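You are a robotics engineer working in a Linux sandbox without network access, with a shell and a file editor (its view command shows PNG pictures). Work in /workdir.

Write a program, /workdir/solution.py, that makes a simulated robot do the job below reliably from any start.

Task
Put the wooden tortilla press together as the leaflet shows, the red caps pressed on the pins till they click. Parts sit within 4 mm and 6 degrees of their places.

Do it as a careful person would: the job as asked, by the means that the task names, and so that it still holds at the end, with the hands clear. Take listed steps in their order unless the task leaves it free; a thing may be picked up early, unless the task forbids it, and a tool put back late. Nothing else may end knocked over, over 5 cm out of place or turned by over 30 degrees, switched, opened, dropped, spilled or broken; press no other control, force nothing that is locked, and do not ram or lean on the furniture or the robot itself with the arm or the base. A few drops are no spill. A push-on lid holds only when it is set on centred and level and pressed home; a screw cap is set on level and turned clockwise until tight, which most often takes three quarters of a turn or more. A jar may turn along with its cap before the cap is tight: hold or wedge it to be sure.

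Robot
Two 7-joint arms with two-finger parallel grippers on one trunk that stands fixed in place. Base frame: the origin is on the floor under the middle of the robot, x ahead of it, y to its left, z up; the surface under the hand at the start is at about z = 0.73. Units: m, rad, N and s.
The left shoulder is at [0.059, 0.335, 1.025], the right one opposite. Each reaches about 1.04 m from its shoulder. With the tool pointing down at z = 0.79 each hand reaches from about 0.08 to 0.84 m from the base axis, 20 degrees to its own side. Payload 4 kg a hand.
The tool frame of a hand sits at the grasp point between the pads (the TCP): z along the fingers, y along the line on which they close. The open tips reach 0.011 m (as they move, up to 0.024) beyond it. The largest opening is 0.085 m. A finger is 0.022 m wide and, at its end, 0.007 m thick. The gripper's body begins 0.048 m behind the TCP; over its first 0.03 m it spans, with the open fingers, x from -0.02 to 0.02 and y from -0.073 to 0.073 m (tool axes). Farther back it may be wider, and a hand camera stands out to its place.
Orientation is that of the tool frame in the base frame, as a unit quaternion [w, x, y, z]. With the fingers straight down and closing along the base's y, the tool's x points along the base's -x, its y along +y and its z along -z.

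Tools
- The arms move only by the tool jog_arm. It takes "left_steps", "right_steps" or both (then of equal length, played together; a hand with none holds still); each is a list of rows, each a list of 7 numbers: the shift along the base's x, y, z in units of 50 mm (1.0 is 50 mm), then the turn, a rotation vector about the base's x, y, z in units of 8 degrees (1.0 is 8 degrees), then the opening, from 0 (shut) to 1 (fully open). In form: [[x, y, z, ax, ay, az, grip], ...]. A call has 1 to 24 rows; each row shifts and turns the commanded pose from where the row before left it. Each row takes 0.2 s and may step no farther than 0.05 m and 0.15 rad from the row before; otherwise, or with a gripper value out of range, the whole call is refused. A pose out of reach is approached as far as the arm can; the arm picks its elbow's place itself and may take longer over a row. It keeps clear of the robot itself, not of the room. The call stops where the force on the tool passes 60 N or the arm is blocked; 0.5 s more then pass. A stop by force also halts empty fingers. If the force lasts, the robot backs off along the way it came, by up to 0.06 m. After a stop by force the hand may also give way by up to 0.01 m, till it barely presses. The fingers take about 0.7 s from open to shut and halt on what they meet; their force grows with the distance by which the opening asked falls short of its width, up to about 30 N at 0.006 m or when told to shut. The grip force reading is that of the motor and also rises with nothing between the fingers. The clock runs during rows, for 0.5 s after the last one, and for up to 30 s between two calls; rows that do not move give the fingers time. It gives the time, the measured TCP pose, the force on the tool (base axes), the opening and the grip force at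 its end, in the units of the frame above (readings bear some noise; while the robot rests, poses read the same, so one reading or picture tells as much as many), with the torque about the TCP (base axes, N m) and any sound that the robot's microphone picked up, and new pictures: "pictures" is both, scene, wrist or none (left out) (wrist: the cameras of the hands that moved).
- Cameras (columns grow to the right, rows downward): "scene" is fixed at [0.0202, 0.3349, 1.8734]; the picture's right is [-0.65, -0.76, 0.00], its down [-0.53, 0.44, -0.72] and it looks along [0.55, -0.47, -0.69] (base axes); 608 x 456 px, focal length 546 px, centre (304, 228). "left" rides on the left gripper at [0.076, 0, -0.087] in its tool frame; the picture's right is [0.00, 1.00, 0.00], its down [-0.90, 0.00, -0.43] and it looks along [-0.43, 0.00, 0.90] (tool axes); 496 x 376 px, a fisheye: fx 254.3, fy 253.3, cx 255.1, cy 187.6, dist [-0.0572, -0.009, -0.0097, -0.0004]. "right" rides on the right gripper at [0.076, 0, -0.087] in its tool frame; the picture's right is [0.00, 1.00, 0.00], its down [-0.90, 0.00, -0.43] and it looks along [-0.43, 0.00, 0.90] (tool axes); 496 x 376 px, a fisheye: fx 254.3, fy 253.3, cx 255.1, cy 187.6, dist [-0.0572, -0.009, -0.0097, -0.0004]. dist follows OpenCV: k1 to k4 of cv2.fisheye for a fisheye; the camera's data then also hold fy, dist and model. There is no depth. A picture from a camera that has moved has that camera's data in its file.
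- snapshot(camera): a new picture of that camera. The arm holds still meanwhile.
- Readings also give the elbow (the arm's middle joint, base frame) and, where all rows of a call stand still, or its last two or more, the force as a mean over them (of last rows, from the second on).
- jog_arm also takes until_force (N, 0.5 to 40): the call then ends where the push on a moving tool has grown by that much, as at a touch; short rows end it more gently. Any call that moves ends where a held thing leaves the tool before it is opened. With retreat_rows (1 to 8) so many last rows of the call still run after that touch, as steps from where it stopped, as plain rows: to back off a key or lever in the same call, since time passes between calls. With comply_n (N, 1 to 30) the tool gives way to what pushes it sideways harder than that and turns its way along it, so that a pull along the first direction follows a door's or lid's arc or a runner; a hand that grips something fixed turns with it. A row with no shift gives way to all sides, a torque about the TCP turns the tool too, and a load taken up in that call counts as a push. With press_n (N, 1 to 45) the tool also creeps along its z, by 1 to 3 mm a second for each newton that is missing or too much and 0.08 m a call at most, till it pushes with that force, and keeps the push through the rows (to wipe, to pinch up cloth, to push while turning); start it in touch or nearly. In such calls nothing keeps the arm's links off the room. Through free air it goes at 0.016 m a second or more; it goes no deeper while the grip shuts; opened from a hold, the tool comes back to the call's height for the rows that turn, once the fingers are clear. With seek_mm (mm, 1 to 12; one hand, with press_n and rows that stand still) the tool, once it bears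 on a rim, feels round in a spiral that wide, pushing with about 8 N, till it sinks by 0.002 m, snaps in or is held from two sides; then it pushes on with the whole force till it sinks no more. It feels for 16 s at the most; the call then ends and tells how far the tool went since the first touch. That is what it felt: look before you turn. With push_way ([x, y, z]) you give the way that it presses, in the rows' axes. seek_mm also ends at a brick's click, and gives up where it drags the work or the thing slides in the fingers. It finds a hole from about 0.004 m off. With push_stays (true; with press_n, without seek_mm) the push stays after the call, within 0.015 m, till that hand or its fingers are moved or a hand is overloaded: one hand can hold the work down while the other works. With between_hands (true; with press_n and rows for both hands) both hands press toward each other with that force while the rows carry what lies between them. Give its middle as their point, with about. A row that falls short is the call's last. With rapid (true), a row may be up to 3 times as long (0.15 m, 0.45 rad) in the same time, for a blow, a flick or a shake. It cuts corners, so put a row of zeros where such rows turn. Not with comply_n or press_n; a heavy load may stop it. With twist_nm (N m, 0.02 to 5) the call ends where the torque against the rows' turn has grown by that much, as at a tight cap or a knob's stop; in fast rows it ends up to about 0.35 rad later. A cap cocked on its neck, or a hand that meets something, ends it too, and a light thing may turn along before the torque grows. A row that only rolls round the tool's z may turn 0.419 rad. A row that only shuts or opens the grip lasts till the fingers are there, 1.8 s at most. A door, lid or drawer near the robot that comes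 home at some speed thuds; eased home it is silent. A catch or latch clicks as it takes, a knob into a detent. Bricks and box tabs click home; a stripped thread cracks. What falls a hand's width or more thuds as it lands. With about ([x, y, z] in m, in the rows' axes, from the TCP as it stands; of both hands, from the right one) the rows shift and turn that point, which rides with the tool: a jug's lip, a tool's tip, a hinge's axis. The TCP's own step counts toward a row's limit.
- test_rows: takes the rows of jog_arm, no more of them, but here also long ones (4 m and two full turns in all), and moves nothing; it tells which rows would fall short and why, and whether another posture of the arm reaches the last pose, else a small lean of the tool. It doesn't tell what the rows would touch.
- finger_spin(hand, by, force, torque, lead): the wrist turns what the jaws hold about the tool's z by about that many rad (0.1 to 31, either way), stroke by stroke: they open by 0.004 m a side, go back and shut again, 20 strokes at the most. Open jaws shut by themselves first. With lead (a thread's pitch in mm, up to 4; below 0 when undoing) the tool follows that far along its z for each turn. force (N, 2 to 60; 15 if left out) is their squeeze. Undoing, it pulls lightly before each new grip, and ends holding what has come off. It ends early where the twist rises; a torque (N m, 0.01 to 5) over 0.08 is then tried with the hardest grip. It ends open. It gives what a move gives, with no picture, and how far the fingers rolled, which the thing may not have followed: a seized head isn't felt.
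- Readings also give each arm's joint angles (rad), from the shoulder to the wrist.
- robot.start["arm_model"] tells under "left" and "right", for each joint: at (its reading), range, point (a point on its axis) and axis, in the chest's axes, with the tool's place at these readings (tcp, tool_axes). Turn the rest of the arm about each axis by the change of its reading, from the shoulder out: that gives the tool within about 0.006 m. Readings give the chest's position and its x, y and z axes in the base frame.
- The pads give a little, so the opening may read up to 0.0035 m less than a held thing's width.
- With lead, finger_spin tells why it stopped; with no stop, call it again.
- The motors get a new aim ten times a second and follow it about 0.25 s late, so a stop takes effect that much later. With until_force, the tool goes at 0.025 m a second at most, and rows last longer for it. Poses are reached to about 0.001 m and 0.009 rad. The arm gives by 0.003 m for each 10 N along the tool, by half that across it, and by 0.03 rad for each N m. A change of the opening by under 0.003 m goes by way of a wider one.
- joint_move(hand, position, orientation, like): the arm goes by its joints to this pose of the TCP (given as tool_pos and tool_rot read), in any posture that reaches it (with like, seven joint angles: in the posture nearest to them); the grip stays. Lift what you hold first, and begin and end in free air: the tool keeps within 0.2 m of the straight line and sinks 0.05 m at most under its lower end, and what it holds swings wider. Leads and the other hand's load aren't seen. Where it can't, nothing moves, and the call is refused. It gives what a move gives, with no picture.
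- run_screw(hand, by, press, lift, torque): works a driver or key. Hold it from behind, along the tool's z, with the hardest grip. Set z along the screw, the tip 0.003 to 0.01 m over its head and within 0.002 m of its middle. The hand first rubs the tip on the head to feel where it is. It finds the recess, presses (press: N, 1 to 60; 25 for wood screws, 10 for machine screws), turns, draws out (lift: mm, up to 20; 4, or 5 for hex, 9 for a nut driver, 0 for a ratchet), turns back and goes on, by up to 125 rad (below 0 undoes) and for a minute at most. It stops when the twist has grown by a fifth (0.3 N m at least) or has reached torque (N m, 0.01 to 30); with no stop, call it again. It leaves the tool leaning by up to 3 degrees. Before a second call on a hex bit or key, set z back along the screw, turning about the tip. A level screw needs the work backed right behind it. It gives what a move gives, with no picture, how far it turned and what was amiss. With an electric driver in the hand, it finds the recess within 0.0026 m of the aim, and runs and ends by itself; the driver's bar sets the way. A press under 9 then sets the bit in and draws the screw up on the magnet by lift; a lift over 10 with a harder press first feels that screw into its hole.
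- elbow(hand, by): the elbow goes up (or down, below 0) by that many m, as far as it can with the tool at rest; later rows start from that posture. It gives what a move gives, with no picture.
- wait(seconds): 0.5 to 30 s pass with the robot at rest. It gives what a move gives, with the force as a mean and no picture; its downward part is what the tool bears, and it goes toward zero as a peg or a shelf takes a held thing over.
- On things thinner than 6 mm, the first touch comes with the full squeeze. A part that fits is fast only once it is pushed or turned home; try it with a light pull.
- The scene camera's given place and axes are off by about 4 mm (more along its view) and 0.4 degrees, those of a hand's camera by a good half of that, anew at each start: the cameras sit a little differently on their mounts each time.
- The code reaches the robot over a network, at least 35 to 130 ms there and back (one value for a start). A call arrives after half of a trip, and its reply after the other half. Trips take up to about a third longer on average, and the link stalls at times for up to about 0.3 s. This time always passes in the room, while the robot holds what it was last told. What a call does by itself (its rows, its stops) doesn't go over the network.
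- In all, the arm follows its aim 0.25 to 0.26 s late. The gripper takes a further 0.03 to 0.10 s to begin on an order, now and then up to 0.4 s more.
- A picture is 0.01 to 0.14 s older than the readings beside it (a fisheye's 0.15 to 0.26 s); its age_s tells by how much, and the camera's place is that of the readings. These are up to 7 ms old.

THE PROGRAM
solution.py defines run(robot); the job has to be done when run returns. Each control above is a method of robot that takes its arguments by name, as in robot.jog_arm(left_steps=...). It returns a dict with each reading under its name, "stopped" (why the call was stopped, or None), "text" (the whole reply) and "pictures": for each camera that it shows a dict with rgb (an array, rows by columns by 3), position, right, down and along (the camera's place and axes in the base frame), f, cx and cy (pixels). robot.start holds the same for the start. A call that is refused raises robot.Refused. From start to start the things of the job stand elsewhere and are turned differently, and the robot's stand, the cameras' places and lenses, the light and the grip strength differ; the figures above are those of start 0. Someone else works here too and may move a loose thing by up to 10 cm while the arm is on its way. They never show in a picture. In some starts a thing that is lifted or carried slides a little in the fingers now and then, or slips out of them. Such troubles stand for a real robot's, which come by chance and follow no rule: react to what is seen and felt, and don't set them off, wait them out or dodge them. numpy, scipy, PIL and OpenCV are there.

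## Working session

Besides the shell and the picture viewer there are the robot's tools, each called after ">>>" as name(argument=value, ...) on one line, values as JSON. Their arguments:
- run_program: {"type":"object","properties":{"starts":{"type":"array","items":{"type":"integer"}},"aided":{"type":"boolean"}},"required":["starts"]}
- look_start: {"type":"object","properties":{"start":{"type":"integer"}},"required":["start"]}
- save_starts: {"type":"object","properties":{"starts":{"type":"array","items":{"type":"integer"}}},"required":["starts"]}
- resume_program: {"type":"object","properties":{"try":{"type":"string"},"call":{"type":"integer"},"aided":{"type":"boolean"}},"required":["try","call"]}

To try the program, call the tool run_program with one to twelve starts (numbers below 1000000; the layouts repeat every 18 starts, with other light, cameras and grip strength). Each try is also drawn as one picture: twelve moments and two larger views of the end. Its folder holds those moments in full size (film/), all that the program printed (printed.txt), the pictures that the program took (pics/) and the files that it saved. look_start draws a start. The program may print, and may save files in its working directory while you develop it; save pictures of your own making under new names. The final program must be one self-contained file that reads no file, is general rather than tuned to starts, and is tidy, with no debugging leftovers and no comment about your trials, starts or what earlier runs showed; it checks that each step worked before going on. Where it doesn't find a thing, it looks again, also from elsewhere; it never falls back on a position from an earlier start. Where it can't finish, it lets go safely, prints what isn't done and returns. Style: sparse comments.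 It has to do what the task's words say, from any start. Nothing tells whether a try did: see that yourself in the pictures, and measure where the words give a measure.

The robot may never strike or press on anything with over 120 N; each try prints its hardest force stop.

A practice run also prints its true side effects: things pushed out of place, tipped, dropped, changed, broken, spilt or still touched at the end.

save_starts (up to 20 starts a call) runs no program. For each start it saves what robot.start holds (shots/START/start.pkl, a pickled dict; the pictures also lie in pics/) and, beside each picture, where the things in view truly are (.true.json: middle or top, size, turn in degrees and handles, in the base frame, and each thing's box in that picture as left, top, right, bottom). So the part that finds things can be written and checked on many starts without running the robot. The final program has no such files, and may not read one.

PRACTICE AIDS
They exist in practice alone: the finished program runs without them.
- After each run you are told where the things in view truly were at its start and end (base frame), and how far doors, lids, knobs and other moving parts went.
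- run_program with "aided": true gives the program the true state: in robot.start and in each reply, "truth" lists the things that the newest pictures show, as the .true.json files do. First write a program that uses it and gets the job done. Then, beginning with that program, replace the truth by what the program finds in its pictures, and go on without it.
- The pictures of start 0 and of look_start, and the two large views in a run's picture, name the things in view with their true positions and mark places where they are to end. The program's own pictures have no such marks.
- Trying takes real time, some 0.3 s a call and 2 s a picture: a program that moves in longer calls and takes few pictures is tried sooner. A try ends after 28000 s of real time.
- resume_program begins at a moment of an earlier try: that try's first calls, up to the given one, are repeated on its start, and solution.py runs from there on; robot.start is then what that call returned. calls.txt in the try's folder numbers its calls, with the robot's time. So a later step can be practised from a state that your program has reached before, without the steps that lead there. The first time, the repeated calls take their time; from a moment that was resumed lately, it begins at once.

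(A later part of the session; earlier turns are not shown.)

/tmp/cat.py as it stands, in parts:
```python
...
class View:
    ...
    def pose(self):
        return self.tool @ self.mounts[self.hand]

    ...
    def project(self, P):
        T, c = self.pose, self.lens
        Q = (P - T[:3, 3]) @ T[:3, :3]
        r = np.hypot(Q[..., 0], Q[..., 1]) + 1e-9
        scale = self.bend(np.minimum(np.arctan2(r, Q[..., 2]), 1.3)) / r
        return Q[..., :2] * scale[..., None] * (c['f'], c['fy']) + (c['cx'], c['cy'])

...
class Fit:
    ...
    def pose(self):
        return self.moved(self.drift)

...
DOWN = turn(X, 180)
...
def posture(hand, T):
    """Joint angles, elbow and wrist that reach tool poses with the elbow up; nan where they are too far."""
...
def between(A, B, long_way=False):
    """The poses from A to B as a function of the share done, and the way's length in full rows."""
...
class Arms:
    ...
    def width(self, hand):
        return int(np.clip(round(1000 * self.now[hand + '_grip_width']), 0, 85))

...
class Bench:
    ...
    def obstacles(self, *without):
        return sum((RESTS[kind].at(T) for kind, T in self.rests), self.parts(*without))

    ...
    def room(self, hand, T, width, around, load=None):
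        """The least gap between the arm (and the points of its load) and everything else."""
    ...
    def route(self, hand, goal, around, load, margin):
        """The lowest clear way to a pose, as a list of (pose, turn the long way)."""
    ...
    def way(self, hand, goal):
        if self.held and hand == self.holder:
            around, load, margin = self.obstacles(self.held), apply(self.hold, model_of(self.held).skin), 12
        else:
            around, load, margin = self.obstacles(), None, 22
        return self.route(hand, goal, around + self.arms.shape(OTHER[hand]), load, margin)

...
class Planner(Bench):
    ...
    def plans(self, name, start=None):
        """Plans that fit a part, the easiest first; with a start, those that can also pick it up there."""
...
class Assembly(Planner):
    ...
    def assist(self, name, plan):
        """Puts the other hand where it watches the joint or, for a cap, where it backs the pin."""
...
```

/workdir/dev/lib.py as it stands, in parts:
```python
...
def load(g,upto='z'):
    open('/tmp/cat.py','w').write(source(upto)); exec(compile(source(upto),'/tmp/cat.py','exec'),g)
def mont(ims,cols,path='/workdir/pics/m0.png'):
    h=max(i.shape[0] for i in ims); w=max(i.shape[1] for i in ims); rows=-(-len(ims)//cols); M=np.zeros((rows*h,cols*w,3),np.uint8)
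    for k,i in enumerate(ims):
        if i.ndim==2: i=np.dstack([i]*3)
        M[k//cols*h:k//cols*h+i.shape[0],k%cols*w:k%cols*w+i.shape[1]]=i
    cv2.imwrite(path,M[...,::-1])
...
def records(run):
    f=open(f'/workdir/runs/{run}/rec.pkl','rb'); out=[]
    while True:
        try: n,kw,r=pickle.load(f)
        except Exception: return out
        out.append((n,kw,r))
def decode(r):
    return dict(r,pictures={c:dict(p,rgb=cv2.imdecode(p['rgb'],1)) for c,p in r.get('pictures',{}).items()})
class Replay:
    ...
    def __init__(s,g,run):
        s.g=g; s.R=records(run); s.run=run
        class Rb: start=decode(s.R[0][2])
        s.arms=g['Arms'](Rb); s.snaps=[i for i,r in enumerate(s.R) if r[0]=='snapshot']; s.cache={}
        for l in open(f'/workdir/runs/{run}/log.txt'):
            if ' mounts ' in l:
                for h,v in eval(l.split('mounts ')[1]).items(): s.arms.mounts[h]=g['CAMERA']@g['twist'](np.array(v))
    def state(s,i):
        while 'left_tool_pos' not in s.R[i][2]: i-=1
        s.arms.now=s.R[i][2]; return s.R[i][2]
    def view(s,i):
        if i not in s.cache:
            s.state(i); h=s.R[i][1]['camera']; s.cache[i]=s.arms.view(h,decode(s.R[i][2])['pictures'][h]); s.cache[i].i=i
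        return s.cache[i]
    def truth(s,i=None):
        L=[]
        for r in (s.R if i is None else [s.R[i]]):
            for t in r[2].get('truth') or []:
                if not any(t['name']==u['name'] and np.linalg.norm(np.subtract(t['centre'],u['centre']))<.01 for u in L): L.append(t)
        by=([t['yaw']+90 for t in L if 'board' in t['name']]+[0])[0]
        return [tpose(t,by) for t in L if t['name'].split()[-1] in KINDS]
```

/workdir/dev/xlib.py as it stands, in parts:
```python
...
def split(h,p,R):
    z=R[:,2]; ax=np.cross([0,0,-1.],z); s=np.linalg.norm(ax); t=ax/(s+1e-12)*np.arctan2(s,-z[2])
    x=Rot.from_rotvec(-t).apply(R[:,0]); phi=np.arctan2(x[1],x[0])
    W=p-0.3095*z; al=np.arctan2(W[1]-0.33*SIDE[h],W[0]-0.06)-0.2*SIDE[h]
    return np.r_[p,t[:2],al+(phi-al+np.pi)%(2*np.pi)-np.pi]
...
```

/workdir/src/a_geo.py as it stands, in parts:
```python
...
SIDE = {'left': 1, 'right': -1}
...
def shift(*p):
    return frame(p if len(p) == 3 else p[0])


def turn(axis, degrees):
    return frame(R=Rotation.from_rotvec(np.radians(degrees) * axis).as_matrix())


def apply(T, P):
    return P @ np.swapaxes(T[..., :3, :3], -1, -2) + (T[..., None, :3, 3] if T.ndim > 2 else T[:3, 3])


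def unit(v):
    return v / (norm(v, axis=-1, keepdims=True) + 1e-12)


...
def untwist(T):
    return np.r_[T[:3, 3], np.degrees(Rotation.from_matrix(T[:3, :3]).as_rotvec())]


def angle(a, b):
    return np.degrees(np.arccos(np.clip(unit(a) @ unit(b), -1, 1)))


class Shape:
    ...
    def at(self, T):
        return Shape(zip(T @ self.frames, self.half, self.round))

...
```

View /workdir/start0/pics/000_scene.png

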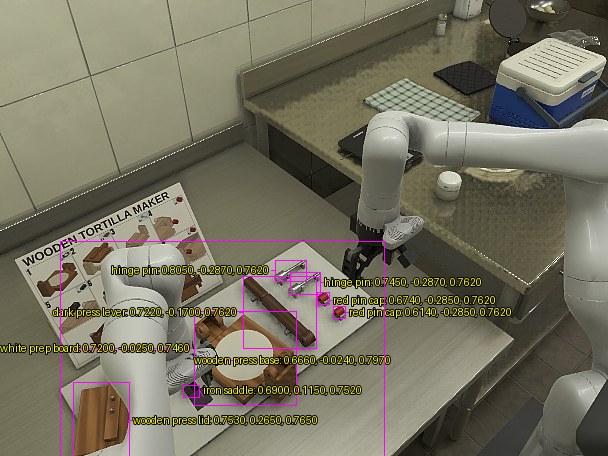

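```bash
cd /workdir; grep -nE "STEP|TROUBLE|DONE|plan|end" runs/012_start13/log.txt | cut -c1-200; echo; grep -nE "STEP|TROUBLE|DONE|plan|end" runs/012_start2/log.txt | cut -c1-200; tail -5 runs/012_start13/calls.txt | cut -c1-200
```

```text
60:22 53s STEP lid 52.7
64:27 87s plan lid left 0.0 [9.0, 0.0, 45.5, -0.0, 0.0, 0.0] [0.0, 0.0, 0.0] [0.0, 0.0, 0.0]
87:71 152s DONE lid (632.4,49.7,792.3) yaw 0.4 pitch -0.1 roll -0.3 ERR(0.4,-0.3,-0.7) 0.4 tilt 0
88:71 152s STEP pin 1 152.4
108:81 180s plan pin 1 right 0.3 [-1.6, 0.0, 12.5, -0.0, 10.0, 0.0] [0.0, 0.0, 0.0] [20.0, 0.0, 0.0]
110:88 204s TROUBLE pin 1 the pin is not where it was
117:97 223s plan pin 1 right 0.3 [-1.6, 0.0, 12.5, -0.0, 10.0, 0.0] [0.0, 0.0, 0.0] [20.0, 0.0, 0.0]
150:146 303s DONE pin 1 (719.8,67.8,787.7) yaw -90.1 pitch 3.6 roll -0.0 ERR(-0.2,-1.2,0.7)
151:146 303s STEP cap 1 302.8
156:152 315s plan cap 1 right 0.5 [19.7, 0.0, 21.1, -0.0, 10.0, 0.0] [0.0, 0.0, 0.0] [10.0, 0.0, 0.0]
180:199 381s DONE cap 1 (720.7,7.4,786.4) yaw -89.2 pitch 0.0 roll -0.0 ERR(0.7,1.4,-0.6)
181:199 381s STEP saddle 381.4
185:204 393s plan saddle right 0.1 [0.0, 0.0, 17.0, -0.0, 0.0, 0.0] [0.0, 0.0, 0.0] [0.0, 0.0, 0.0]
186:212 420s TROUBLE saddle the left hand has no clear way
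194:229 462s plan saddle right 0.1 [0.0, 0.0, 17.0, -0.0, 0.0, 0.0] [0.0, 0.0, 0.0] [0.0, 0.0, 0.0]
214:267 555s DONE saddle (620.0,49.2,813.0) yaw 0.1 pitch -0.8 roll 0.6 ERR(0.0,0.2,-1.0) 0.1 tilt 0
215:267 555s STEP lever 555.4
219:273 574s plan lever left 0.3 [109.6, -0.0, 16.5, -15.7, -0.0, 179.3] [0.0, 0.0, 0.0] [0.0, 0.0, 0.0]
287:364 694s DONE lever (608.1,49.8,836.3) yaw 0.6 pitch -0.2 roll -0.3 ERR(0.1,-0.2,0.3) -0.4 tilt 0
288:364 694s STEP pin 2 694.1
308:376 728s plan pin 2 right 0.0 [-4.0, 0.0, 11.0, -0.0, 0.0, 0.0] [0.0, 0.0, 0.0] [0.0, 0.0, 0.0]
309:377 733s TROUBLE pin 2 the left hand has no clear way
316:389 765s plan pin 2 right 0.0 [-4.0, 0.0, 11.0, -0.0, 0.0, 0.0] [0.0, 0.0, 0.0] [0.0, 0.0, 0.0]
317:390 769s TROUBLE pin 2 the left hand has no clear way
324:399 790s plan pin 2 right 0.0 [-4.0, 0.0, 11.0, -0.0, 0.0, 0.0] [0.0, 0.0, 0.0] [0.0, 0.0, 0.0]
325:403 809s TROUBLE pin 2 the left hand has no clear way
332:413 834s plan pin 2 right 0.0 [-4.0, 0.0, 11.0, -0.0, 0.0, 0.0] [0.0, 0.0, 0.0] [0.0, 0.0, 0.0]
333:417 852s TROUBLE pin 2 the left hand has no clear way
340:427 878s plan pin 2 right 0.0 [-4.0, 0.0, 11.0, -0.0, 0.0, 0.0] [0.0, 0.0, 0.0] [0.0, 0.0, 0.0]
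341:436 913s TROUBLE pin 2 the left hand has no clear way
365:455 964s plan pin 2 right 0.0 [-4.0, 0.0, 11.0, -0.0, 0.0, 0.0] [0.0, 0.0, 0.0] [0.0, 0.0, 0.0]
366:455 964s TROUBLE pin 2 the left hand has no clear way
373:466 993s plan pin 2 right 0.0 [-4.0, 0.0, 11.0, -0.0, 0.0, 0.0] [0.0, 0.0, 0.0] [0.0, 0.0, 0.0]
374:470 1013s TROUBLE pin 2 the left hand has no clear way
381:479 1035s plan pin 2 right 0.0 [-4.0, 0.0, 11.0, -0.0, 0.0, 0.0] [0.0, 0.0, 0.0] [0.0, 0.0, 0.0]
382:484 1055s TROUBLE pin 2 the left hand has no clear way
389:497 1085s plan pin 2 right 0.0 [-4.0, 0.0, 11.0, -0.0, 0.0, 0.0] [0.0, 0.0, 0.0] [0.0, 0.0, 0.0]
390:497 1085s TROUBLE pin 2 the left hand has no clear way
397:508 1115s plan pin 2 right 0.0 [-4.0, 0.0, 11.0, -0.0, 0.0, 0.0] [0.0, 0.0, 0.0] [0.0, 0.0, 0.0]
398:516 1152s TROUBLE pin 2 the left hand has no clear way
399:516 1152s end real 1880s cpu 158s

70:47 131s STEP lid 130.8
74:52 167s plan lid left 0.0 [9.0, 0.0, 45.5, -0.0, 0.0, 0.0] [0.0, 0.0, 0.0] [0.0, 0.0, 0.0]
90:84 222s DONE lid (637.7,128.3,793.0) yaw 0.1 pitch 0.1 roll -0.2 ERR(0.7,-0.7,-0.0) 0.1 tilt 0
91:84 222s STEP pin 1 221.9
111:95 254s plan pin 1 left 0.6 [-6.4, 0.0, 17.5, -0.0, -10.0, -0.0] [15.0, 0.0, 0.0] [0.0, 0.0, 0.0]
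181:186 376s TROUBLE pin 1 the pin cannot be made out in the fingers
187:198 404s TROUBLE pin 1 the pin cannot be made out in the fingers
195:215 449s plan pin 1 left 0.3 [-4.0, 0.0, 16.0, -0.0, 0.0, 0.0] [0.0, 0.0, 0.0] [5.0, 0.0, 0.0]
210:249 522s DONE pin 1 (725.7,143.0,786.3) yaw -89.0 pitch 3.0 roll -0.0 ERR(0.7,1.0,-0.7)
211:249 522s STEP cap 1 521.6
216:255 539s plan cap 1 right 0.7 [19.7, 0.0, 21.1, -0.0, 10.0, 0.0] [0.0, 0.0, 0.0] [20.0, 0.0, 0.0]
240:302 613s DONE cap 1 (726.0,84.9,786.9) yaw -89.7 pitch -0.0 roll 0.1 ERR(1.0,0.9,-0.1)
241:302 613s STEP saddle 613.2
245:308 628s plan saddle left 0.0 [0.0, 0.0, 17.0, -0.0, 0.0, 0.0] [0.0, 0.0, 0.0] [0.0, 0.0, 0.0]
276:356 716s DONE saddle (625.7,128.4,814.0) yaw -0.6 pitch 0.2 roll 0.3 ERR(-0.3,-0.6,-0.0) -0.6 tilt 0
277:356 716s STEP lever 716.4
281:364 737s plan lever right 0.3 [109.6, -0.0, 16.5, -15.7, -0.0, 179.3] [0.0, 0.0, 0.0] [0.0, 0.0, 0.0]
315:433 864s plan lever right 0.3 [109.6, -0.0, 16.5, -15.7, -0.0, 179.3] [0.0, 0.0, 0.0] [0.0, 0.0, 0.0]
317:440 888s TROUBLE lever the lever is not where it was
324:455 934s DONE lever (613.0,128.6,836.6) yaw 0.5 pitch 0.1 roll 2.3 ERR(-0.0,0.6,0.6) 0.5 tilt 0
325:455 934s STEP pin 2 934.4
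345:466 962s plan pin 2 right 0.1 [-1.6, 0.0, 12.5, -0.0, 10.0, 0.0] [0.0, 0.0, 0.0] [0.0, 0.0, 0.0]
360:495 1022s DONE pin 2 (495.3,143.6,837.0) yaw -89.9 pitch 3.5 roll -0.0 ERR(0.3,-2.4,1.0)
361:495 1022s STEP cap 2 1022.5
366:502 1042s plan cap 2 right 0.6 [19.7, 0.0, 21.1, -0.0, 10.0, 0.0] [0.0, 0.0, 0.0] [0.0, 0.0, 0.0]
391:544 1099s DONE cap 2 (495.5,84.7,836.0) yaw -89.9 pitch 0.1 roll 0.1 ERR(-0.5,-0.3,-0.0)
392:546 1105s end real 1936s cpu 137s
512 1133.1 s jog_arm
513 1137.8 s jog_arm
514 1142.7 s jog_arm
515 1147.2 s jog_arm
516 1151.6 s jog_arm
```

View /workdir/runs/012_start2/film.png

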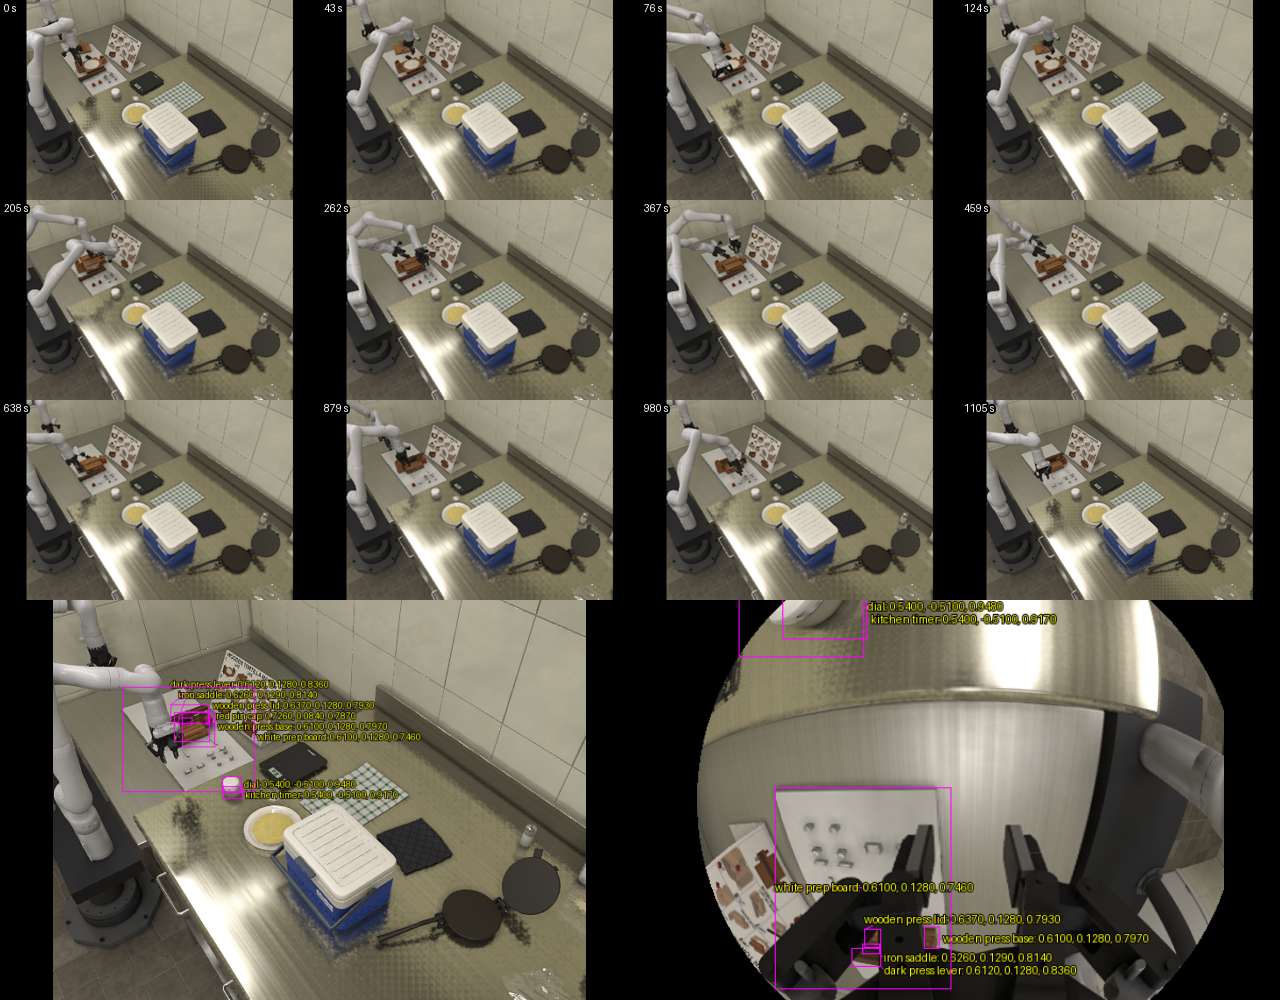

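```bash
cd /workdir; cat > dev/r1.py <<'EOF'
exec(open('/workdir/dev/lib.py').read()); load(globals(),'f')
def log(*a): pass
run='012_start13'
rp=Replay(globals(),run)
class Rb: start=decode(rp.R[0][2])
A=Assembly(Rb); st=pickle.load(open(f'/workdir/runs/{run}/state_pin2.pkl','rb')); A.__dict__.update(st[0]); A.arms.__dict__.update(st[1])
A.arms.now=rp.state(376); A.arms.aim={h:A.arms.pose(h) for h in SIDE}
for k,T in rp.truth():
    if k=='pin' and abs(T[2,3]-762)<3 and 'pin 2' not in A.at and T[0,3]<700: A.at['pin 2']=T
print({k:untwist(T).round(0).tolist() for k,T in A.at.items()}, A.bounds)
for h in SIDE: print(h,untwist(A.arms.pose(h)@DOWN).round(0),posture(h,A.arms.pose(h))[0].round(2),A.arms.now[h+'_joint angles'])
plan=A.plans('pin 2',A.at['pin 2'])[0]
def travel(hand,goal):
    print('goal',hand,untwist(goal@DOWN).round(0),posture(hand,goal)[0].round(2))
    around=A.obstacles(); 
    print('way',A.way(hand,goal) is not None)
    print('noarm',A.route(hand,goal,around,None,22) is not None)
    s=A.arms.aim[hand]
    print('room',A.room(hand,s,A.arms.width(hand),around),A.room(hand,goal,A.arms.width(hand),around))
    for lw in (0,1):
        pa,L=between(s,goal,lw)
        for t in np.linspace(0,1,12): print(lw,round(t,2),posture(hand,pa(t))[0].round(2),round(A.room(hand,pa(t),A.arms.width(hand),around),0))
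A.travel=travel
A.assist('pin 2',plan)
EOF
python dev/r1.py
```

```text
{'base': [605.0, 49.0, 741.0, -0.0, -0.0, 0.0], 'lid': [605.0, 50.0, 770.0, -0.0, 0.0, 0.0], 'lever': [492.0, 48.0, 837.0, -0.0, 0.0, 1.0], 'saddle': [620.0, 49.0, 813.0, 1.0, 1.0, -0.0], 'cap 1': [720.0, 19.0, 787.0, -0.0, -0.0, -90.0], 'cap 2': [503.0, -222.0, 761.0, 2.0, -3.0, 89.0], 'pin 1': [720.0, 80.0, 787.0, -0.0, -0.0, -90.0], 'pin 2': [693.0, -186.0, 762.0, 0.0, 0.0, -89.0]} [ 800.01609973 -480.          592.88395713]
left [ 402.  330. 1028.    0.    0. -120.] [-0.    0.11  0.    1.81  0.    1.23  2.1 ] [0.037, 0.108, 0.044, 1.805, -0.003, 1.229, 2.108]
right [ 585. -169.  859.  -40.   -0.   87.] [ 0.63  0.72 -0.    1.68 -0.88  0.85 -0.31] [0.794, 0.728, 0.264, 1.684, 0.681, 0.744, 0.456]
goal left [ 314.  125. 1048.  -56.   -0.  171.] [ 1.91  0.15 -3.14  2.19  0.72  1.    1.54]
way False
noarm False
room 242.91108333682257 183.57058894220944
0 0.0 [-0.    0.11 -0.    1.81  0.    1.23  2.1 ] 243.0
0 0.09 [-0.06  0.05  0.    1.87  0.    1.17  2.13] 243.0
0 0.18 [3.01 0.01 3.14 1.92 0.02 1.11 2.15] 243.0
0 0.27 [ 2.93  0.06 -3.14  1.98  0.04  1.06  2.16] 238.0
0 0.36 [2.84 0.11 3.14 2.02 0.08 1.01 2.14] 230.0
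0 0.45 [2.73 0.15 3.14 2.07 0.14 0.96 2.1 ] 218.0
0 0.55 [ 2.61  0.18 -3.14  2.1   0.22  0.93  2.03] 205.0
0 0.64 [2.47 0.2  3.14 2.13 0.31 0.91 1.94] 191.0
0 0.73 [2.33 0.21 3.14 2.16 0.42 0.91 1.83] 180.0
0 0.82 [2.18 0.2  3.14 2.18 0.53 0.93 1.72] 174.0
0 0.91 [2.04 0.18 3.14 2.19 0.63 0.96 1.62] 175.0
0 1.0 [ 1.91  0.15 -3.14  2.19  0.72  1.    1.54] 184.0
1 0.0 [-0.    0.11 -0.    1.81  0.    1.23  2.1 ] 243.0
1 0.09 [-0.06  0.05  0.    1.87  0.    1.17  1.56] 243.0
1 0.18 [ 3.01  0.01 -3.14  1.92  0.02  1.11  1.01] 243.0
1 0.27 [2.93 0.06 3.14 1.98 0.04 1.06 0.44] 238.0
1 0.36 [ 2.84  0.11  3.14  2.02  0.08  1.01 -0.15] 230.0
1 0.45 [ 2.73  0.15  3.14  2.07  0.14  0.96 -0.76] 218.0
1 0.55 [ 2.61  0.18 -3.14  2.1   0.22  0.93 -1.4 ] 205.0
1 0.64 [ 2.47  0.2  -3.14  2.13  0.31  0.91 -2.06] 191.0
1 0.73 [ 2.33  0.21  3.14  2.16  0.42  0.91 -2.74] 180.0
1 0.82 [2.18 0.2  3.14 2.18 0.53 0.93 2.86] 174.0
1 0.91 [ 2.04  0.18 -3.14  2.19  0.63  0.96  2.19] 175.0
1 1.0 [ 1.91  0.15 -3.14  2.19  0.72  1.    1.54] 184.0
```

```bash
cd /workdir; python - <<'EOF'
exec(open('/workdir/dev/lib.py').read()); load(globals(),'f')
R=records('012_start2')
for t in R[130][2]['truth']: print(t)
print(R[0][2]['arm_model']['left'])
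EOF
sed -n 111,210p runs/012_start2/log.txt | grep -vE "fit base" | cut -c1-170
```

```text
{'name': 'wooden press base', 'centre': [0.61, 0.128, 0.797], 'size': [0.17, 0.28, 0.111], 'yaw': -90.0, 'tilt': 0, 'foot_top_z': [0.742, 0.853]}
{'name': 'wooden press lid', 'centre': [0.637, 0.129, 0.793], 'size': [0.156, 0.21, 0.046], 'yaw': -90.0, 'tilt': 0, 'foot_top_z': [0.77, 0.816]}
{'name': 'iron saddle', 'centre': [0.639, 0.271, 0.752], 'size': [0.028, 0.056, 0.02], 'yaw': 16.0, 'tilt': 0, 'foot_top_z': [0.742, 0.762]}
{'name': 'dark press lever', 'centre': [0.558, 0.0, 0.762], 'size': [0.028, 0.266, 0.033], 'yaw': -88.0, 'tilt': 0, 'foot_top_z': [0.745, 0.778]}
{'name': 'hinge pin', 'centre': [0.725, 0.213, 0.786], 'size': [0.022, 0.022, 0.1], 'yaw': 158.0, 'tilt': 95, 'foot_top_z': [0.768, 0.803]}
{'name': 'hinge pin', 'centre': [0.637, -0.133, 0.762], 'size': [0.022, 0.022, 0.1], 'yaw': -3.0, 'tilt': 90, 'foot_top_z': [0.751, 0.773]}
{'name': 'red pin cap', 'centre': [0.566, -0.132, 0.762], 'size': [0.022, 0.022, 0.024], 'yaw': 0.0, 'tilt': 90, 'foot_top_z': [0.75, 0.774]}
{'name': 'red pin cap', 'centre': [0.506, -0.132, 0.762], 'size': [0.022, 0.022, 0.024], 'yaw': 0.0, 'tilt': 90, 'foot_top_z': [0.75, 0.774]}
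{'name': 'white prep board', 'centre': [0.61, 0.128, 0.746], 'size': [0.74, 0.33, 0.031], 'yaw': -90.0, 'tilt': 0, 'foot_top_z': [0.73, 0.761]}
{'name': 'press leaflet', 'centre': [0.92, 0.054, 0.863], 'size': [0.42, 0.193, 0.265], 'yaw': -84.0, 'tilt': 0, 'foot_top_z': [0.73, 0.995]}
{'at': [-0.011, 0.2152, -0.49916, 1.45089, 0.10263, 1.50133, 2.65587], 'range': [[-3.05433, 3.05433], [-2.19911, 2.19911], [-3.05433, 3.05433], [0.03491, 2.53073], [-3.05433, 3.05433], [-2.04204, 2.04204], [-3.05433, 3.05433]], 'point': [[0.06, 0.33, -0.1284], [0.0599, 0.3354, 0.0], [0.1048, 0.3422, 0.2055], [0.1468, 0.3371, 0.4117], [0.3278, 0.2344, 0.3979], [0.4211, 0.1849, 0.3906], [0.4211, 0.1848, 0.2231]], 'axis': [[0.0, 0.0, -1.0], [-0.0109, 0.9999, 0.0], [0.2135, 0.0023, 0.9769], [0.4581, 0.883, -0.1022], [0.8822, -0.4657, -0.0694], [0.4668, 0.8844, 0.0], [0.0, -0.0001, -1.0]], 'slides': [False, False, False, False, False, False, False], 'tcp': [0.4211, 0.1848, 0.0811], 'tool_axes': [[-1.0, -0.0001, 0.0], [-0.0001, 1.0, -0.0001], [0.0, -0.0001, -1.0]]}
95 254s plan pin 1 left 0.6 [-6.4, 0.0, 17.5, -0.0, -10.0, -0.0] [15.0, 0.0, 0.0] [0.0, 0.0, 0.0]
104 279s fit pin 1 n169 e0.57 w0.51 c0.94 each[0.58] (696.8,-134.2,761.3) yaw -89.5 pitch -0.0 roll -0.0 ERR(-0.2,-1.2,-0.7) True
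111 290s gripped left 22 [0.5, 0.0, 0.5]
118 307s inhand pin 1 n234 e0.71 w0.55 c0.97 each[0.69, 0.73] (726.4,226.9,785.7) yaw -89.7 pitch -1.0 roll 0.3 ERR(0.4,-0.1,0.7) [-1.2, 0.1, 0.4, -0.0, -0.9, 0.0]
121 309s inhand pin 1 n232 e0.66 w0.64 c0.95 each[0.72, 0.54] (724.9,214.8,787.9) yaw -89.6 pitch 0.9 roll 0.2 ERR(-0.1,0.8,-0.1) [-1.0, 0.1, 1.0, 0.0, 0.9, -0.1]
121 309s misfit pin 1 [-81.4, -0.7, 1.8] [-0.0, -0.9, 0.0]
125 316s ! jog_arm stopped in row 8 (left hand): the force on the tool changed by as much as was asked; the c []
125 316s eased [0.0, 1.1, -0.7] [0.04, 0.03, -0.01]
127 316s inhand pin 1 n231 e0.60 w0.60 c0.97 each[0.7, 0.44] (726.7,209.4,788.1) yaw -89.4 pitch 1.1 roll 0.4 ERR(-0.3,0.4,0.1) [-0.1, 0.1, -0.3, 0.0, 1.2, -0.1]
127 316s misfit pin 1 [-75.9, 1.5, 2.0] [0.2, -1.0, 0.2]
127 316s misfit pin 1 [-75.9, 1.5, 2.0] [0.2, -1.0, 0.2]
131 320s inhand pin 1 n231 e0.66 w0.58 c0.97 each[0.67, 0.67] (724.5,213.4,786.9) yaw -89.7 pitch -0.8 roll 0.2 ERR(-0.5,-0.6,0.9) [1.1, -0.0, -1.1, -0.0, -0.9, 0.1]
131 320s misfit pin 1 [-79.9, -1.0, -0.7] [0.0, 0.8, -0.1]
135 326s ! jog_arm stopped in row 9 (left hand): the force on the tool changed by as much as was asked; the c []
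135 326s eased [0.2, 0.6, -0.2] [0.03, 0.02, 0.02]
137 326s inhand pin 1 n230 e0.67 w0.57 c0.97 each[0.68, 0.66] (725.6,208.9,785.9) yaw -89.7 pitch -0.6 roll 0.5 ERR(-0.4,-0.1,0.9) [-0.0, 0.0, 0.1, -0.0, -0.6, 0.0]
137 326s misfit pin 1 [-75.5, 0.4, -1.6] [0.3, 0.6, -0.1]
137 326s misfit pin 1 [-75.5, 0.4, -1.6] [0.3, 0.6, -0.1]
141 330s inhand pin 1 n231 e0.71 w0.45 c0.97 each[0.62, 0.88] (725.2,212.7,786.9) yaw -89.8 pitch -3.1 roll 0.4 ERR(0.2,-1.3,0.9) [2.7, 0.0, -0.9, -0.0, -3.1, 0.1]
141 330s misfit pin 1 [-79.2, -0.3, -2.6] [0.2, 3.2, -0.2]
144 332s inhand pin 1 n236 e0.61 w0.54 c0.97 each[0.68, 0.49] (726.7,215.9,787.3) yaw -89.2 pitch 4.0 roll 0.2 ERR(-0.3,0.9,1.3) [-3.0, 0.1, 1.6, 0.0, 3.7, -0.0]
144 332s misfit pin 1 [-83.1, 1.5, 3.5] [-0.0, -4.0, 0.3]
147 334s inhand pin 1 n231 e0.67 w0.59 c0.97 each[0.66, 0.68] (725.9,215.2,784.9) yaw -89.5 pitch -4.8 roll 0.3 ERR(-0.1,0.2,0.9) [0.5, 0.1, -0.1, 0.0, -4.8, -0.1]
147 334s misfit pin 1 [-81.5, 0.9, -6.1] [0.1, 4.9, -0.0]
151 341s ! jog_arm stopped in row 7 (left hand): the force on the tool changed by as much as was asked; the c []
151 341s eased [-1.0, 0.1, 0.0] [-0.05, 0.01, -0.02]
153 341s inhand pin 1 n234 e0.60 w0.56 c0.97 each[0.68, 0.47] (725.7,207.4,789.2) yaw -89.7 pitch 2.3 roll 0.2 ERR(-0.3,-0.6,1.2) [-0.4, 0.0, 0.1, -0.0, 1.7, 0.1]
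153 341s misfit pin 1 [-73.9, 0.4, 4.0] [-0.0, -2.2, -0.2]
155 348s ! jog_arm stopped in row 10 (left hand): the force on the tool changed by as much as was asked; the  []
155 348s eased [-0.1, 0.9, 1.0] [-0.06, 0.02, -0.05]
157 348s inhand pin 1 n108 e0.58 w0.57 c0.89 each[0.64, 0.31] (725.8,162.0,787.2) yaw -89.4 pitch 2.6 roll 0.4 ERR(-0.2,1.0,-0.8) [-2.1, 0.1, 1.0, -0.0, 2.2, 0.1]
157 348s misfit pin 1 [-28.9, 0.5, 2.2] [0.2, -2.5, 0.4]
158 350s ! jog_arm stopped in row 4 (left hand): the force on the tool changed by as much as was asked; the c []
158 350s eased [0.4, 0.4, -1.8] [0.01, -0.04, -0.01]
160 350s inhand pin 1 n104 e0.59 w0.59 c0.89 each[0.65, 0.29] (725.4,161.2,787.5) yaw -89.4 pitch 2.7 roll 0.2 ERR(-0.6,0.2,-0.5) [-0.4, 0.0, -0.1, -0.0, 1.2, 0.1]
160 350s misfit pin 1 [-28.2, 0.3, 2.6] [0.0, -2.6, 0.5]
160 350s misfit pin 1 [-28.2, 0.3, 2.6] [0.0, -2.6, 0.5]
164 354s inhand pin 1 n231 e0.69 w0.58 c0.97 each[0.72, 0.64] (725.1,213.1,787.9) yaw -90.2 pitch 0.5 roll 0.5 ERR(0.1,0.1,0.9) [1.1, 0.0, -1.3, -0.0, 0.3, 0.1]
164 354s misfit pin 1 [-79.5, -0.7, 1.2] [0.2, -0.5, -0.6]
168 361s ! jog_arm stopped in row 8 (left hand): the force on the tool changed by as much as was asked; the c []
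168 361s eased [0.7, 0.2, -1.4] [0.01, -0.02, 0.02]
170 361s inhand pin 1 n230 e0.71 w0.56 c0.97 each[0.71, 0.71] (724.7,209.0,787.4) yaw -89.7 pitch -1.3 roll 0.4 ERR(-0.3,0.0,0.4) [0.4, -0.0, -0.2, -0.0, -1.2, 0.1]
170 361s misfit pin 1 [-75.5, -0.6, -0.9] [0.2, 1.4, -0.1]
170 361s misfit pin 1 [-75.5, -0.6, -0.9] [0.2, 1.4, -0.1]
174 364s inhand pin 1 n231 e0.73 w0.52 c0.97 each[0.67, 0.84] (725.7,213.7,786.7) yaw -89.4 pitch -1.9 roll 0.3 ERR(-0.3,-0.3,0.7) [1.2, -0.0, -0.6, -0.0, -2.2, 0.1]
174 364s misfit pin 1 [-80.2, 1.0, -2.0] [0.1, 2.0, 0.1]
177 367s inhand pin 1 n234 e0.68 w0.56 c0.97 each[0.69, 0.68] (724.3,214.7,786.4) yaw -89.3 pitch 3.2 roll -0.0 ERR(0.3,-0.3,1.4) [-1.2, 0.0, 0.4, 0.0, 3.2, -0.1]
177 367s misfit pin 1 [-81.2, -0.6, 1.8] [-0.2, -3.1, 0.2]
180 369s inhand pin 1 n232 e0.70 w0.49 c0.97 each[0.62, 0.85] (723.9,213.9,787.5) yaw -89.7 pitch -2.9 roll 0.5 ERR(-0.1,-0.1,1.5) [1.3, -0.0, -0.9, -0.0, -3.1, 0.1]
180 369s misfit pin 1 [-80.8, -1.9, -2.0] [0.3, 3.0, -0.0]
184 376s ! jog_arm stopped in row 9 (left hand): the force on the tool changed by as much as was asked; the c []
184 376s eased [0.7, 0.3, -0.6] [0.02, 0.01, -0.01]
186 376s inhand pin 1 n232 e0.68 w0.43 c0.97 each[0.61, 0.81] (726.5,209.0,785.1) yaw -89.7 pitch -0.1 roll 0.2 ERR(0.5,-0.0,1.1) [-0.2, 0.1, 0.3, 0.0, -0.0, -0.1]
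186 376s inhand pin 1 n231 e0.69 w0.42 c0.97 each[0.59, 0.87] (726.5,208.8,785.2) yaw -89.7 pitch -0.8 roll 0.2 ERR(0.5,-0.2,1.2) [0.2, 0.0, -0.1, 0.0, -0.7, -0.1]
186 376s TROUBLE pin 1 the pin cannot be made out in the fingers
186 376s misfit pin 1 [-75.6, 0.5, -1.9] [-0.2, 0.2, -0.1]
192 392s located base (611.0,128.4,796.3) yaw 0.3 pitch 0.1 roll -0.1 ERR(1.0,0.4,-0.7) 0.3 tilt 0
198 404s inhand pin 1 n234 e0.67 w0.45 c0.97 each[0.57, 0.87] (725.8,225.2,786.3) yaw -89.7 pitch -0.8 roll 5.2 ERR(-0.2,0.2,0.3) [0.1, 0.0, 0.1, 0.0, -1.1, -0.1]
198 404s inhand pin 1 n234 e0.68 w0.44 c0.97 each[0.57, 0.87] (725.8,225.2,786.4) yaw -89.7 pitch -1.0 roll 5.2 ERR(-0.2,0.2,0.4) [0.2, 0.0, -0.1, 0.0, -1.3, -0.1]
198 404s TROUBLE pin 1 the pin cannot be made out in the fingers
198 404s misfit pin 1 [-91.8, 0.0, 0.4] [0.1, -0.1, -0.2]
203 416s located base (610.5,128.1,796.5) yaw 0.3 pitch 0.1 roll 0.0 ERR(0.5,0.1,-0.5) 0.3 tilt 0
209 439s ! jog_arm stopped in row 13 (left hand): the force on the tool changed by as much as was asked; the  []
211 442s misfit pin 1 [-252.5, -74.1, -40.7] [0.0, 27.4, -147.2]
215 449s fit pin 1 n349 e0.64 w0.54 c0.88 each[0.6, 0.68] (674.3,297.9,749.7) yaw 120.8 pitch -4.9 roll 0.2 ERR(0.3,-0.1,-0.3) False
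215 449s located pin 1 (674.3,297.9,749.7) yaw 120.8 pitch -4.9 roll 0.0 ERR(0.3,-0.1,-0.3)
215 449s plan pin 1 left 0.3 [-4.0, 0.0, 16.0, -0.0, 0.0, 0.0] [0.0, 0.0, 0.0] [5.0, 0.0, 0.0]
222 472s fit pin 1 n184 e0.61 w0.48 c0.86 each[0.62] (673.9,297.6,749.7) yaw 120.8 pitch -4.9 roll 0.0 ERR(-0.1,-0.4,-0.3) True
226 479s gripped left 22 [-1.4, -0.4, -0.1]
234 501s inhand pin 1 n286 e0.69 w0.56 c0.57 each[0.64, 0.76] (724.5,227.0,785.4) yaw -89.8 pitch 0.6 roll 5.2 ERR(-0.5,1.0,-1.6) [-1.1, 0.2, 1.3, -0.0, 0.4, 0.0]
237 503s inhand pin 1 n275 e0.70 w0.58 c0.62 each[0.7, 0.72] (725.7,215.2,788.4) yaw -89.8 pitch 0.4 roll 5.1 ERR(-0.3,1.2,-1.6) [-0.2, 0.0, -0.1, -0.0, 0.4, -0.1]
237 503s misfit pin 1 [-81.9, 0.3, 1.8] [0.1, -0.4, -0.1]
243 517s eased [0.8, 0.9, -3.6] [0.05, -0.02, 0.01]
245 517s inhand pin 1 n105 e0.66 w0.60 c0.50 each[0.61, 0.74] (725.4,142.3,787.5) yaw -89.4 pitch 0.0 roll 5.2 ERR(0.4,0.3,-0.5) [1.5, 0.0, -0.8, -0.0, -0.1, -0.1]
245 517s misfit pin 1 [-8.7, -0.0, 0.7] [0.1, -0.0, 0.2]
249 522s fit pin 1 n149 e0.83 w0.72 c0.50 each[0.79, 0.89] (725.7,143.0,786.3) yaw -89.0 pitch 3.0 roll 5.2 ERR(0.7,1.0,-0.7) False
249 522s misfit pin 1 [-9.5, 0.5, 2.0] [-0.0, -3.0, 0.5]
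249 522s DONE pin 1 (725.7,143.0,786.3) yaw -89.0 pitch 3.0 roll -0.0 ERR(0.7,1.0,-0.7)
```

```bash
cd /workdir; cat > dev/r2.py <<'EOF'
exec(open('/workdir/dev/lib.py').read()); load(globals(),'f')
for run in sys.argv[1:]:
    rp=Replay(globals(),run)
    for l in open(f'/workdir/runs/{run}/log.txt'):
        if ' inhand pin' in l or (' fit pin' in l and '78' in l):
            i=int(l.split()[0]); w=l.split()
            c=np.array(eval(l[l.index('] (')+2:l.index(') yaw')+1]))
            T=[t for j in (i,i-1) for t in rp.R[j][2].get('truth') or [] if 'hinge pin' in t['name']]
            t=min(T,key=lambda t:norm(np.array(t['centre'])*1e3-c))
            if t['centre'][2]<.775: continue
            rp.state(i); h=rp.R[i-1][1].get('camera')
            tool=rp.arms.pose(h) if h else None
            print(i,w[2],'est',w[w.index('pitch')+1],'true tilt',t['tilt'],t['yaw'],t['centre'],t['foot_top_z'],h,tool is not None and (untwist(tool@DOWN)[:3].round(1),round(angle(tool[:3,2],-Z),1)))
EOF
python dev/r2.py 012_start2 012_start13 | cut -c1-170
```

```text
118 inhand est -1.0 true tilt 94 163.0 [0.726, 0.227, 0.785] [0.769, 0.802] left (array([726.2, 257.9, 804.7]), np.float64(9.8))
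121 inhand est 0.9 true tilt 93 168.0 [0.725, 0.214, 0.788] [0.773, 0.804] left (array([724.8, 245.6, 807. ]), np.float64(10.9))
127 inhand est 1.1 true tilt 94 162.0 [0.727, 0.209, 0.788] [0.771, 0.804] left (array([726.5, 240.1, 806.8]), np.float64(9.7))
131 inhand est -0.8 true tilt 95 158.0 [0.725, 0.213, 0.786] [0.768, 0.803] left (array([724.5, 244.4, 805.4]), np.float64(8.6))
137 inhand est -0.6 true tilt 94 160.0 [0.726, 0.209, 0.785] [0.768, 0.802] left (array([725.6, 239.9, 804.4]), np.float64(9.3))
141 inhand est -3.1 true tilt 94 162.0 [0.725, 0.214, 0.786] [0.77, 0.803] left (array([725.2, 245.4, 805.4]), np.float64(9.7))
144 inhand est 4.0 true tilt 91 178.0 [0.727, 0.215, 0.786] [0.772, 0.8] left (array([726.6, 248. , 803.8]), np.float64(13.2))
147 inhand est -4.8 true tilt 99 146.0 [0.726, 0.215, 0.784] [0.764, 0.804] left (array([726. , 244.9, 806.1]), np.float64(9.0))
153 inhand est 2.3 true tilt 93 166.0 [0.726, 0.207, 0.788] [0.772, 0.804] left (array([725.9, 239.1, 806.7]), np.float64(14.3))
157 inhand est 2.6 true tilt 92 172.0 [0.726, 0.161, 0.788] [0.774, 0.803] left (array([725.9, 192. , 805.9]), np.float64(12.5))
160 inhand est 2.7 true tilt 92 172.0 [0.726, 0.161, 0.788] [0.774, 0.803] left (array([725.6, 190.8, 806.1]), np.float64(11.3))
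164 inhand est 0.5 true tilt 94 160.0 [0.725, 0.213, 0.787] [0.77, 0.804] left (array([725.6, 242.8, 806.1]), np.float64(8.8))
170 inhand est -1.3 true tilt 95 157.0 [0.725, 0.209, 0.787] [0.769, 0.804] left (array([725. , 238.5, 806.3]), np.float64(8.1))
174 inhand est -1.9 true tilt 93 164.0 [0.726, 0.214, 0.786] [0.77, 0.802] left (array([725.8, 244.1, 805.2]), np.float64(9.6))
177 inhand est 3.2 true tilt 92 173.0 [0.724, 0.215, 0.785] [0.771, 0.8] left (array([724.4, 245.4, 802.7]), np.float64(11.6))
180 inhand est -2.9 true tilt 95 160.0 [0.724, 0.214, 0.786] [0.769, 0.803] left (array([724.1, 243.9, 805.9]), np.float64(8.6))
186 inhand est -0.1 true tilt 92 172.0 [0.726, 0.209, 0.784] [0.77, 0.799] left (array([726.8, 239.7, 802.3]), np.float64(11.4))
186 inhand est -0.8 true tilt 92 172.0 [0.726, 0.209, 0.784] [0.77, 0.799] left (array([726.8, 239.7, 802.3]), np.float64(11.4))
198 inhand est -0.8 true tilt 91 169.0 [0.726, 0.225, 0.786] [0.772, 0.799] left (array([724.6, 256. , 803.6]), np.float64(12.1))
198 inhand est -1.0 true tilt 91 169.0 [0.726, 0.225, 0.786] [0.772, 0.799] left (array([724.6, 256. , 803.6]), np.float64(12.1))
234 inhand est 0.6 true tilt 90 -180.0 [0.725, 0.226, 0.787] [0.775, 0.799] left (array([723.1, 256.4, 802. ]), np.float64(5.1))
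237 inhand est 0.4 true tilt 91 175.0 [0.726, 0.214, 0.79] [0.777, 0.803] left (array([724.3, 244.3, 805. ]), np.float64(4.9))
245 inhand est 0.0 true tilt 91 173.0 [0.725, 0.142, 0.788] [0.775, 0.801] left (array([723.9, 172.8, 803.5]), np.float64(4.9))
249 fit est 3.0 true tilt 88 -162.0 [0.725, 0.142, 0.787] [0.774, 0.8] left (array([718.9, 172.3, 849. ]), np.float64(4.9))
483 inhand est 0.2 true tilt 90 -168.0 [0.495, 0.224, 0.837] [0.826, 0.848] right (array([495.4, 250.9, 848.5]), np.float64(9.9))
486 inhand est -0.3 true tilt 90 160.0 [0.497, 0.214, 0.837] [0.825, 0.848] right (array([496.9, 240.8, 848.5]), np.float64(10.2))
491 inhand est 1.9 true tilt 90 -166.0 [0.495, 0.145, 0.837] [0.826, 0.848] right (array([494.9, 171.9, 848.6]), np.float64(9.7))
117 inhand est 0.2 true tilt 90 1.0 [0.72, 0.148, 0.786] [0.771, 0.8] right (array([715.6, 175.5, 797. ]), np.float64(22.4))
120 inhand est 2.2 true tilt 90 2.0 [0.72, 0.138, 0.786] [0.771, 0.8] right (array([715.7, 165.5, 797.5]), np.float64(22.5))
123 inhand est 0.2 true tilt 93 9.0 [0.719, 0.138, 0.784] [0.767, 0.8] right (array([714. , 164.2, 796.1]), np.float64(23.4))
129 inhand est -2.2 true tilt 93 10.0 [0.719, 0.13, 0.785] [0.768, 0.802] right (array([713.8, 156.8, 797.7]), np.float64(23.5))
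132 inhand est -2.7 true tilt 93 11.0 [0.719, 0.13, 0.785] [0.768, 0.802] right (array([714.1, 156.4, 797.5]), np.float64(23.8))
136 inhand est -0.7 true tilt 90 2.0 [0.719, 0.137, 0.785] [0.771, 0.8] right (array([714.4, 164.9, 796.7]), np.float64(22.3))
142 inhand est 1.8 true tilt 89 -1.0 [0.72, 0.069, 0.787] [0.772, 0.802] right (array([715.9,  96.9, 797.6]), np.float64(21.8))
146 fit est 3.6 true tilt 88 -3.0 [0.72, 0.069, 0.787] [0.771, 0.803] left (array([721.6, 274.3, 906.2]), np.float64(52.2))
```

```bash
cd /workdir; cat > dev/r3.py <<'EOF'
exec(open('/workdir/dev/lib.py').read()); load(globals(),'f')
ims=[]
for run,i in (('012_start2',118),('012_start2',131),('012_start2',237),('012_start13',123),('012_start2',486)):
    rp=Replay(globals(),run)
    for j in (i-1,i):
        v=rp.view(j)
        tr=[t for k in (i-1,i) for t in rp.R[k][2]['truth'] if 'hinge pin' in t['name'] and t['centre'][2]>.775]
        t=max(tr,key=lambda t:t['centre'][1])
        c=np.array(t['centre'])*1e3; u=v.project(c).astype(int)
        im=np.pad(v.lens['rgb'],((100,100),(100,100),(0,0)))[u[1]+25:u[1]+175,u[0]+25:u[0]+175]
        ims.append(cv2.resize(im,None,fx=2,fy=2,interpolation=cv2.INTER_CUBIC))
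        print(run,j,v.hand,(v.eye-c).round(0))
mont(ims[0::2]+ims[1::2],5)
EOF
python dev/r3.py
```

```text
012_start2 117 left [  1. -29. 119.]
012_start2 118 right [-136.  -20.  180.]
012_start2 130 left [  0. -32. 118.]
012_start2 131 right [-135.   -7.  179.]
012_start2 236 left [ -8. -47. 102.]
012_start2 237 right [  82. -323.  183.]
012_start13 122 right [-29. -71.  80.]
012_start13 123 left [-35. 249. 126.]
012_start2 485 right [  3. -67.  87.]
012_start2 486 left [ -1. 254. 114.]
```

View /workdir/pics/m0.png

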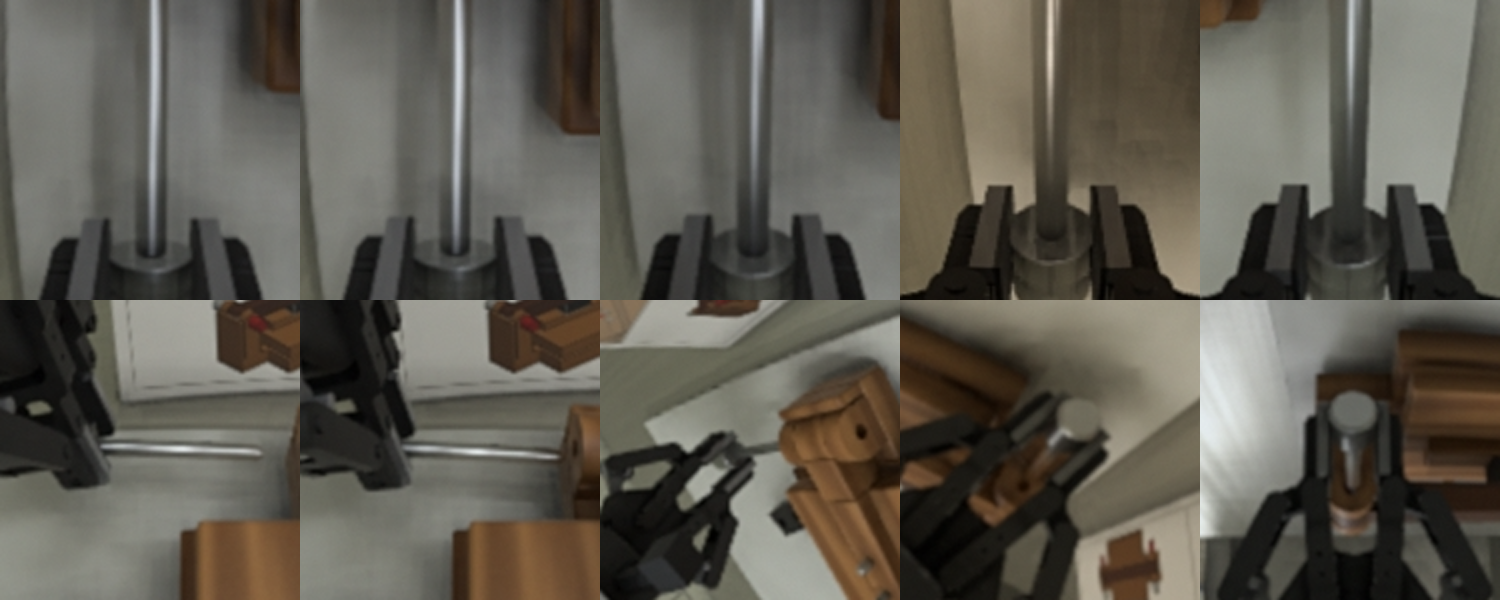

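```bash
cd /workdir; cat > dev/r4.py <<'EOF'
exec(open('/workdir/dev/lib.py').read()); load(globals(),'f')
ims=[]
run='012_start2'; rp=Replay(globals(),run)
for i in (118,144,147,177,198):
    v=rp.view(i)
    t=max([t for k in (i-1,i) for t in rp.R[k][2]['truth'] if 'hinge pin' in t['name'] and t['centre'][2]>.775],key=lambda t:t['centre'][1])
    T=shift(np.array(t['centre'])*1e3)@turn(Z,-89.7)@turn(Y,t['tilt']-90)@shift(-26*X)
    s=np.arange(-10,90,0.15); a=np.arange(-12,12.01,0.15)
    P=apply(T,np.outer(s,X)); ac=unit(np.cross(T[:3,0],P-v.eye)); ac*=-np.sign(ac[:,2:])
    uv=v.project(P+np.multiply.outer(a,ac)).astype(np.float32)
    im=cv2.remap(v.lens['rgb'],uv[...,0],uv[...,1],cv2.INTER_CUBIC)
    pr=im[:,200:450].mean((1,2)); print(i,t['tilt'],pr[::5].round(0).astype(int).tolist())
    im=np.clip(im*1.3,0,255).astype(np.uint8)
    for o in (-4,0,4): im[int((o+12)/.15),::12]=(0,255,0)
    ims.append(im)
mont(ims,2)
EOF
python dev/r4.py
```

```text
118 94 [91, 93, 107, 125, 135, 138, 138, 137, 129, 111, 93, 98, 137, 180, 191, 162, 112, 83, 84, 100, 118, 127, 127, 125, 122, 121, 121, 121, 120, 119, 118, 116, 114]
144 91 [114, 110, 104, 99, 105, 126, 147, 154, 155, 150, 126, 102, 118, 179, 242, 244, 202, 136, 90, 88, 109, 125, 135, 137, 135, 134, 133, 132, 132, 131, 131, 129, 127]
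147 99 [110, 120, 129, 135, 137, 137, 137, 137, 136, 127, 112, 101, 114, 158, 201, 205, 163, 117, 96, 100, 110, 119, 124, 124, 122, 121, 120, 121, 121, 120, 118, 115, 112]
177 92 [99, 117, 133, 137, 136, 136, 136, 136, 131, 114, 94, 94, 127, 175, 209, 194, 143, 102, 91, 98, 110, 119, 122, 121, 120, 118, 117, 117, 117, 116, 114, 111, 109]
198 91 [100, 94, 89, 90, 102, 120, 138, 148, 148, 147, 137, 112, 95, 109, 150, 184, 189, 152, 107, 86, 92, 107, 121, 130, 131, 129, 127, 125, 122, 119, 116, 113, 110]
```

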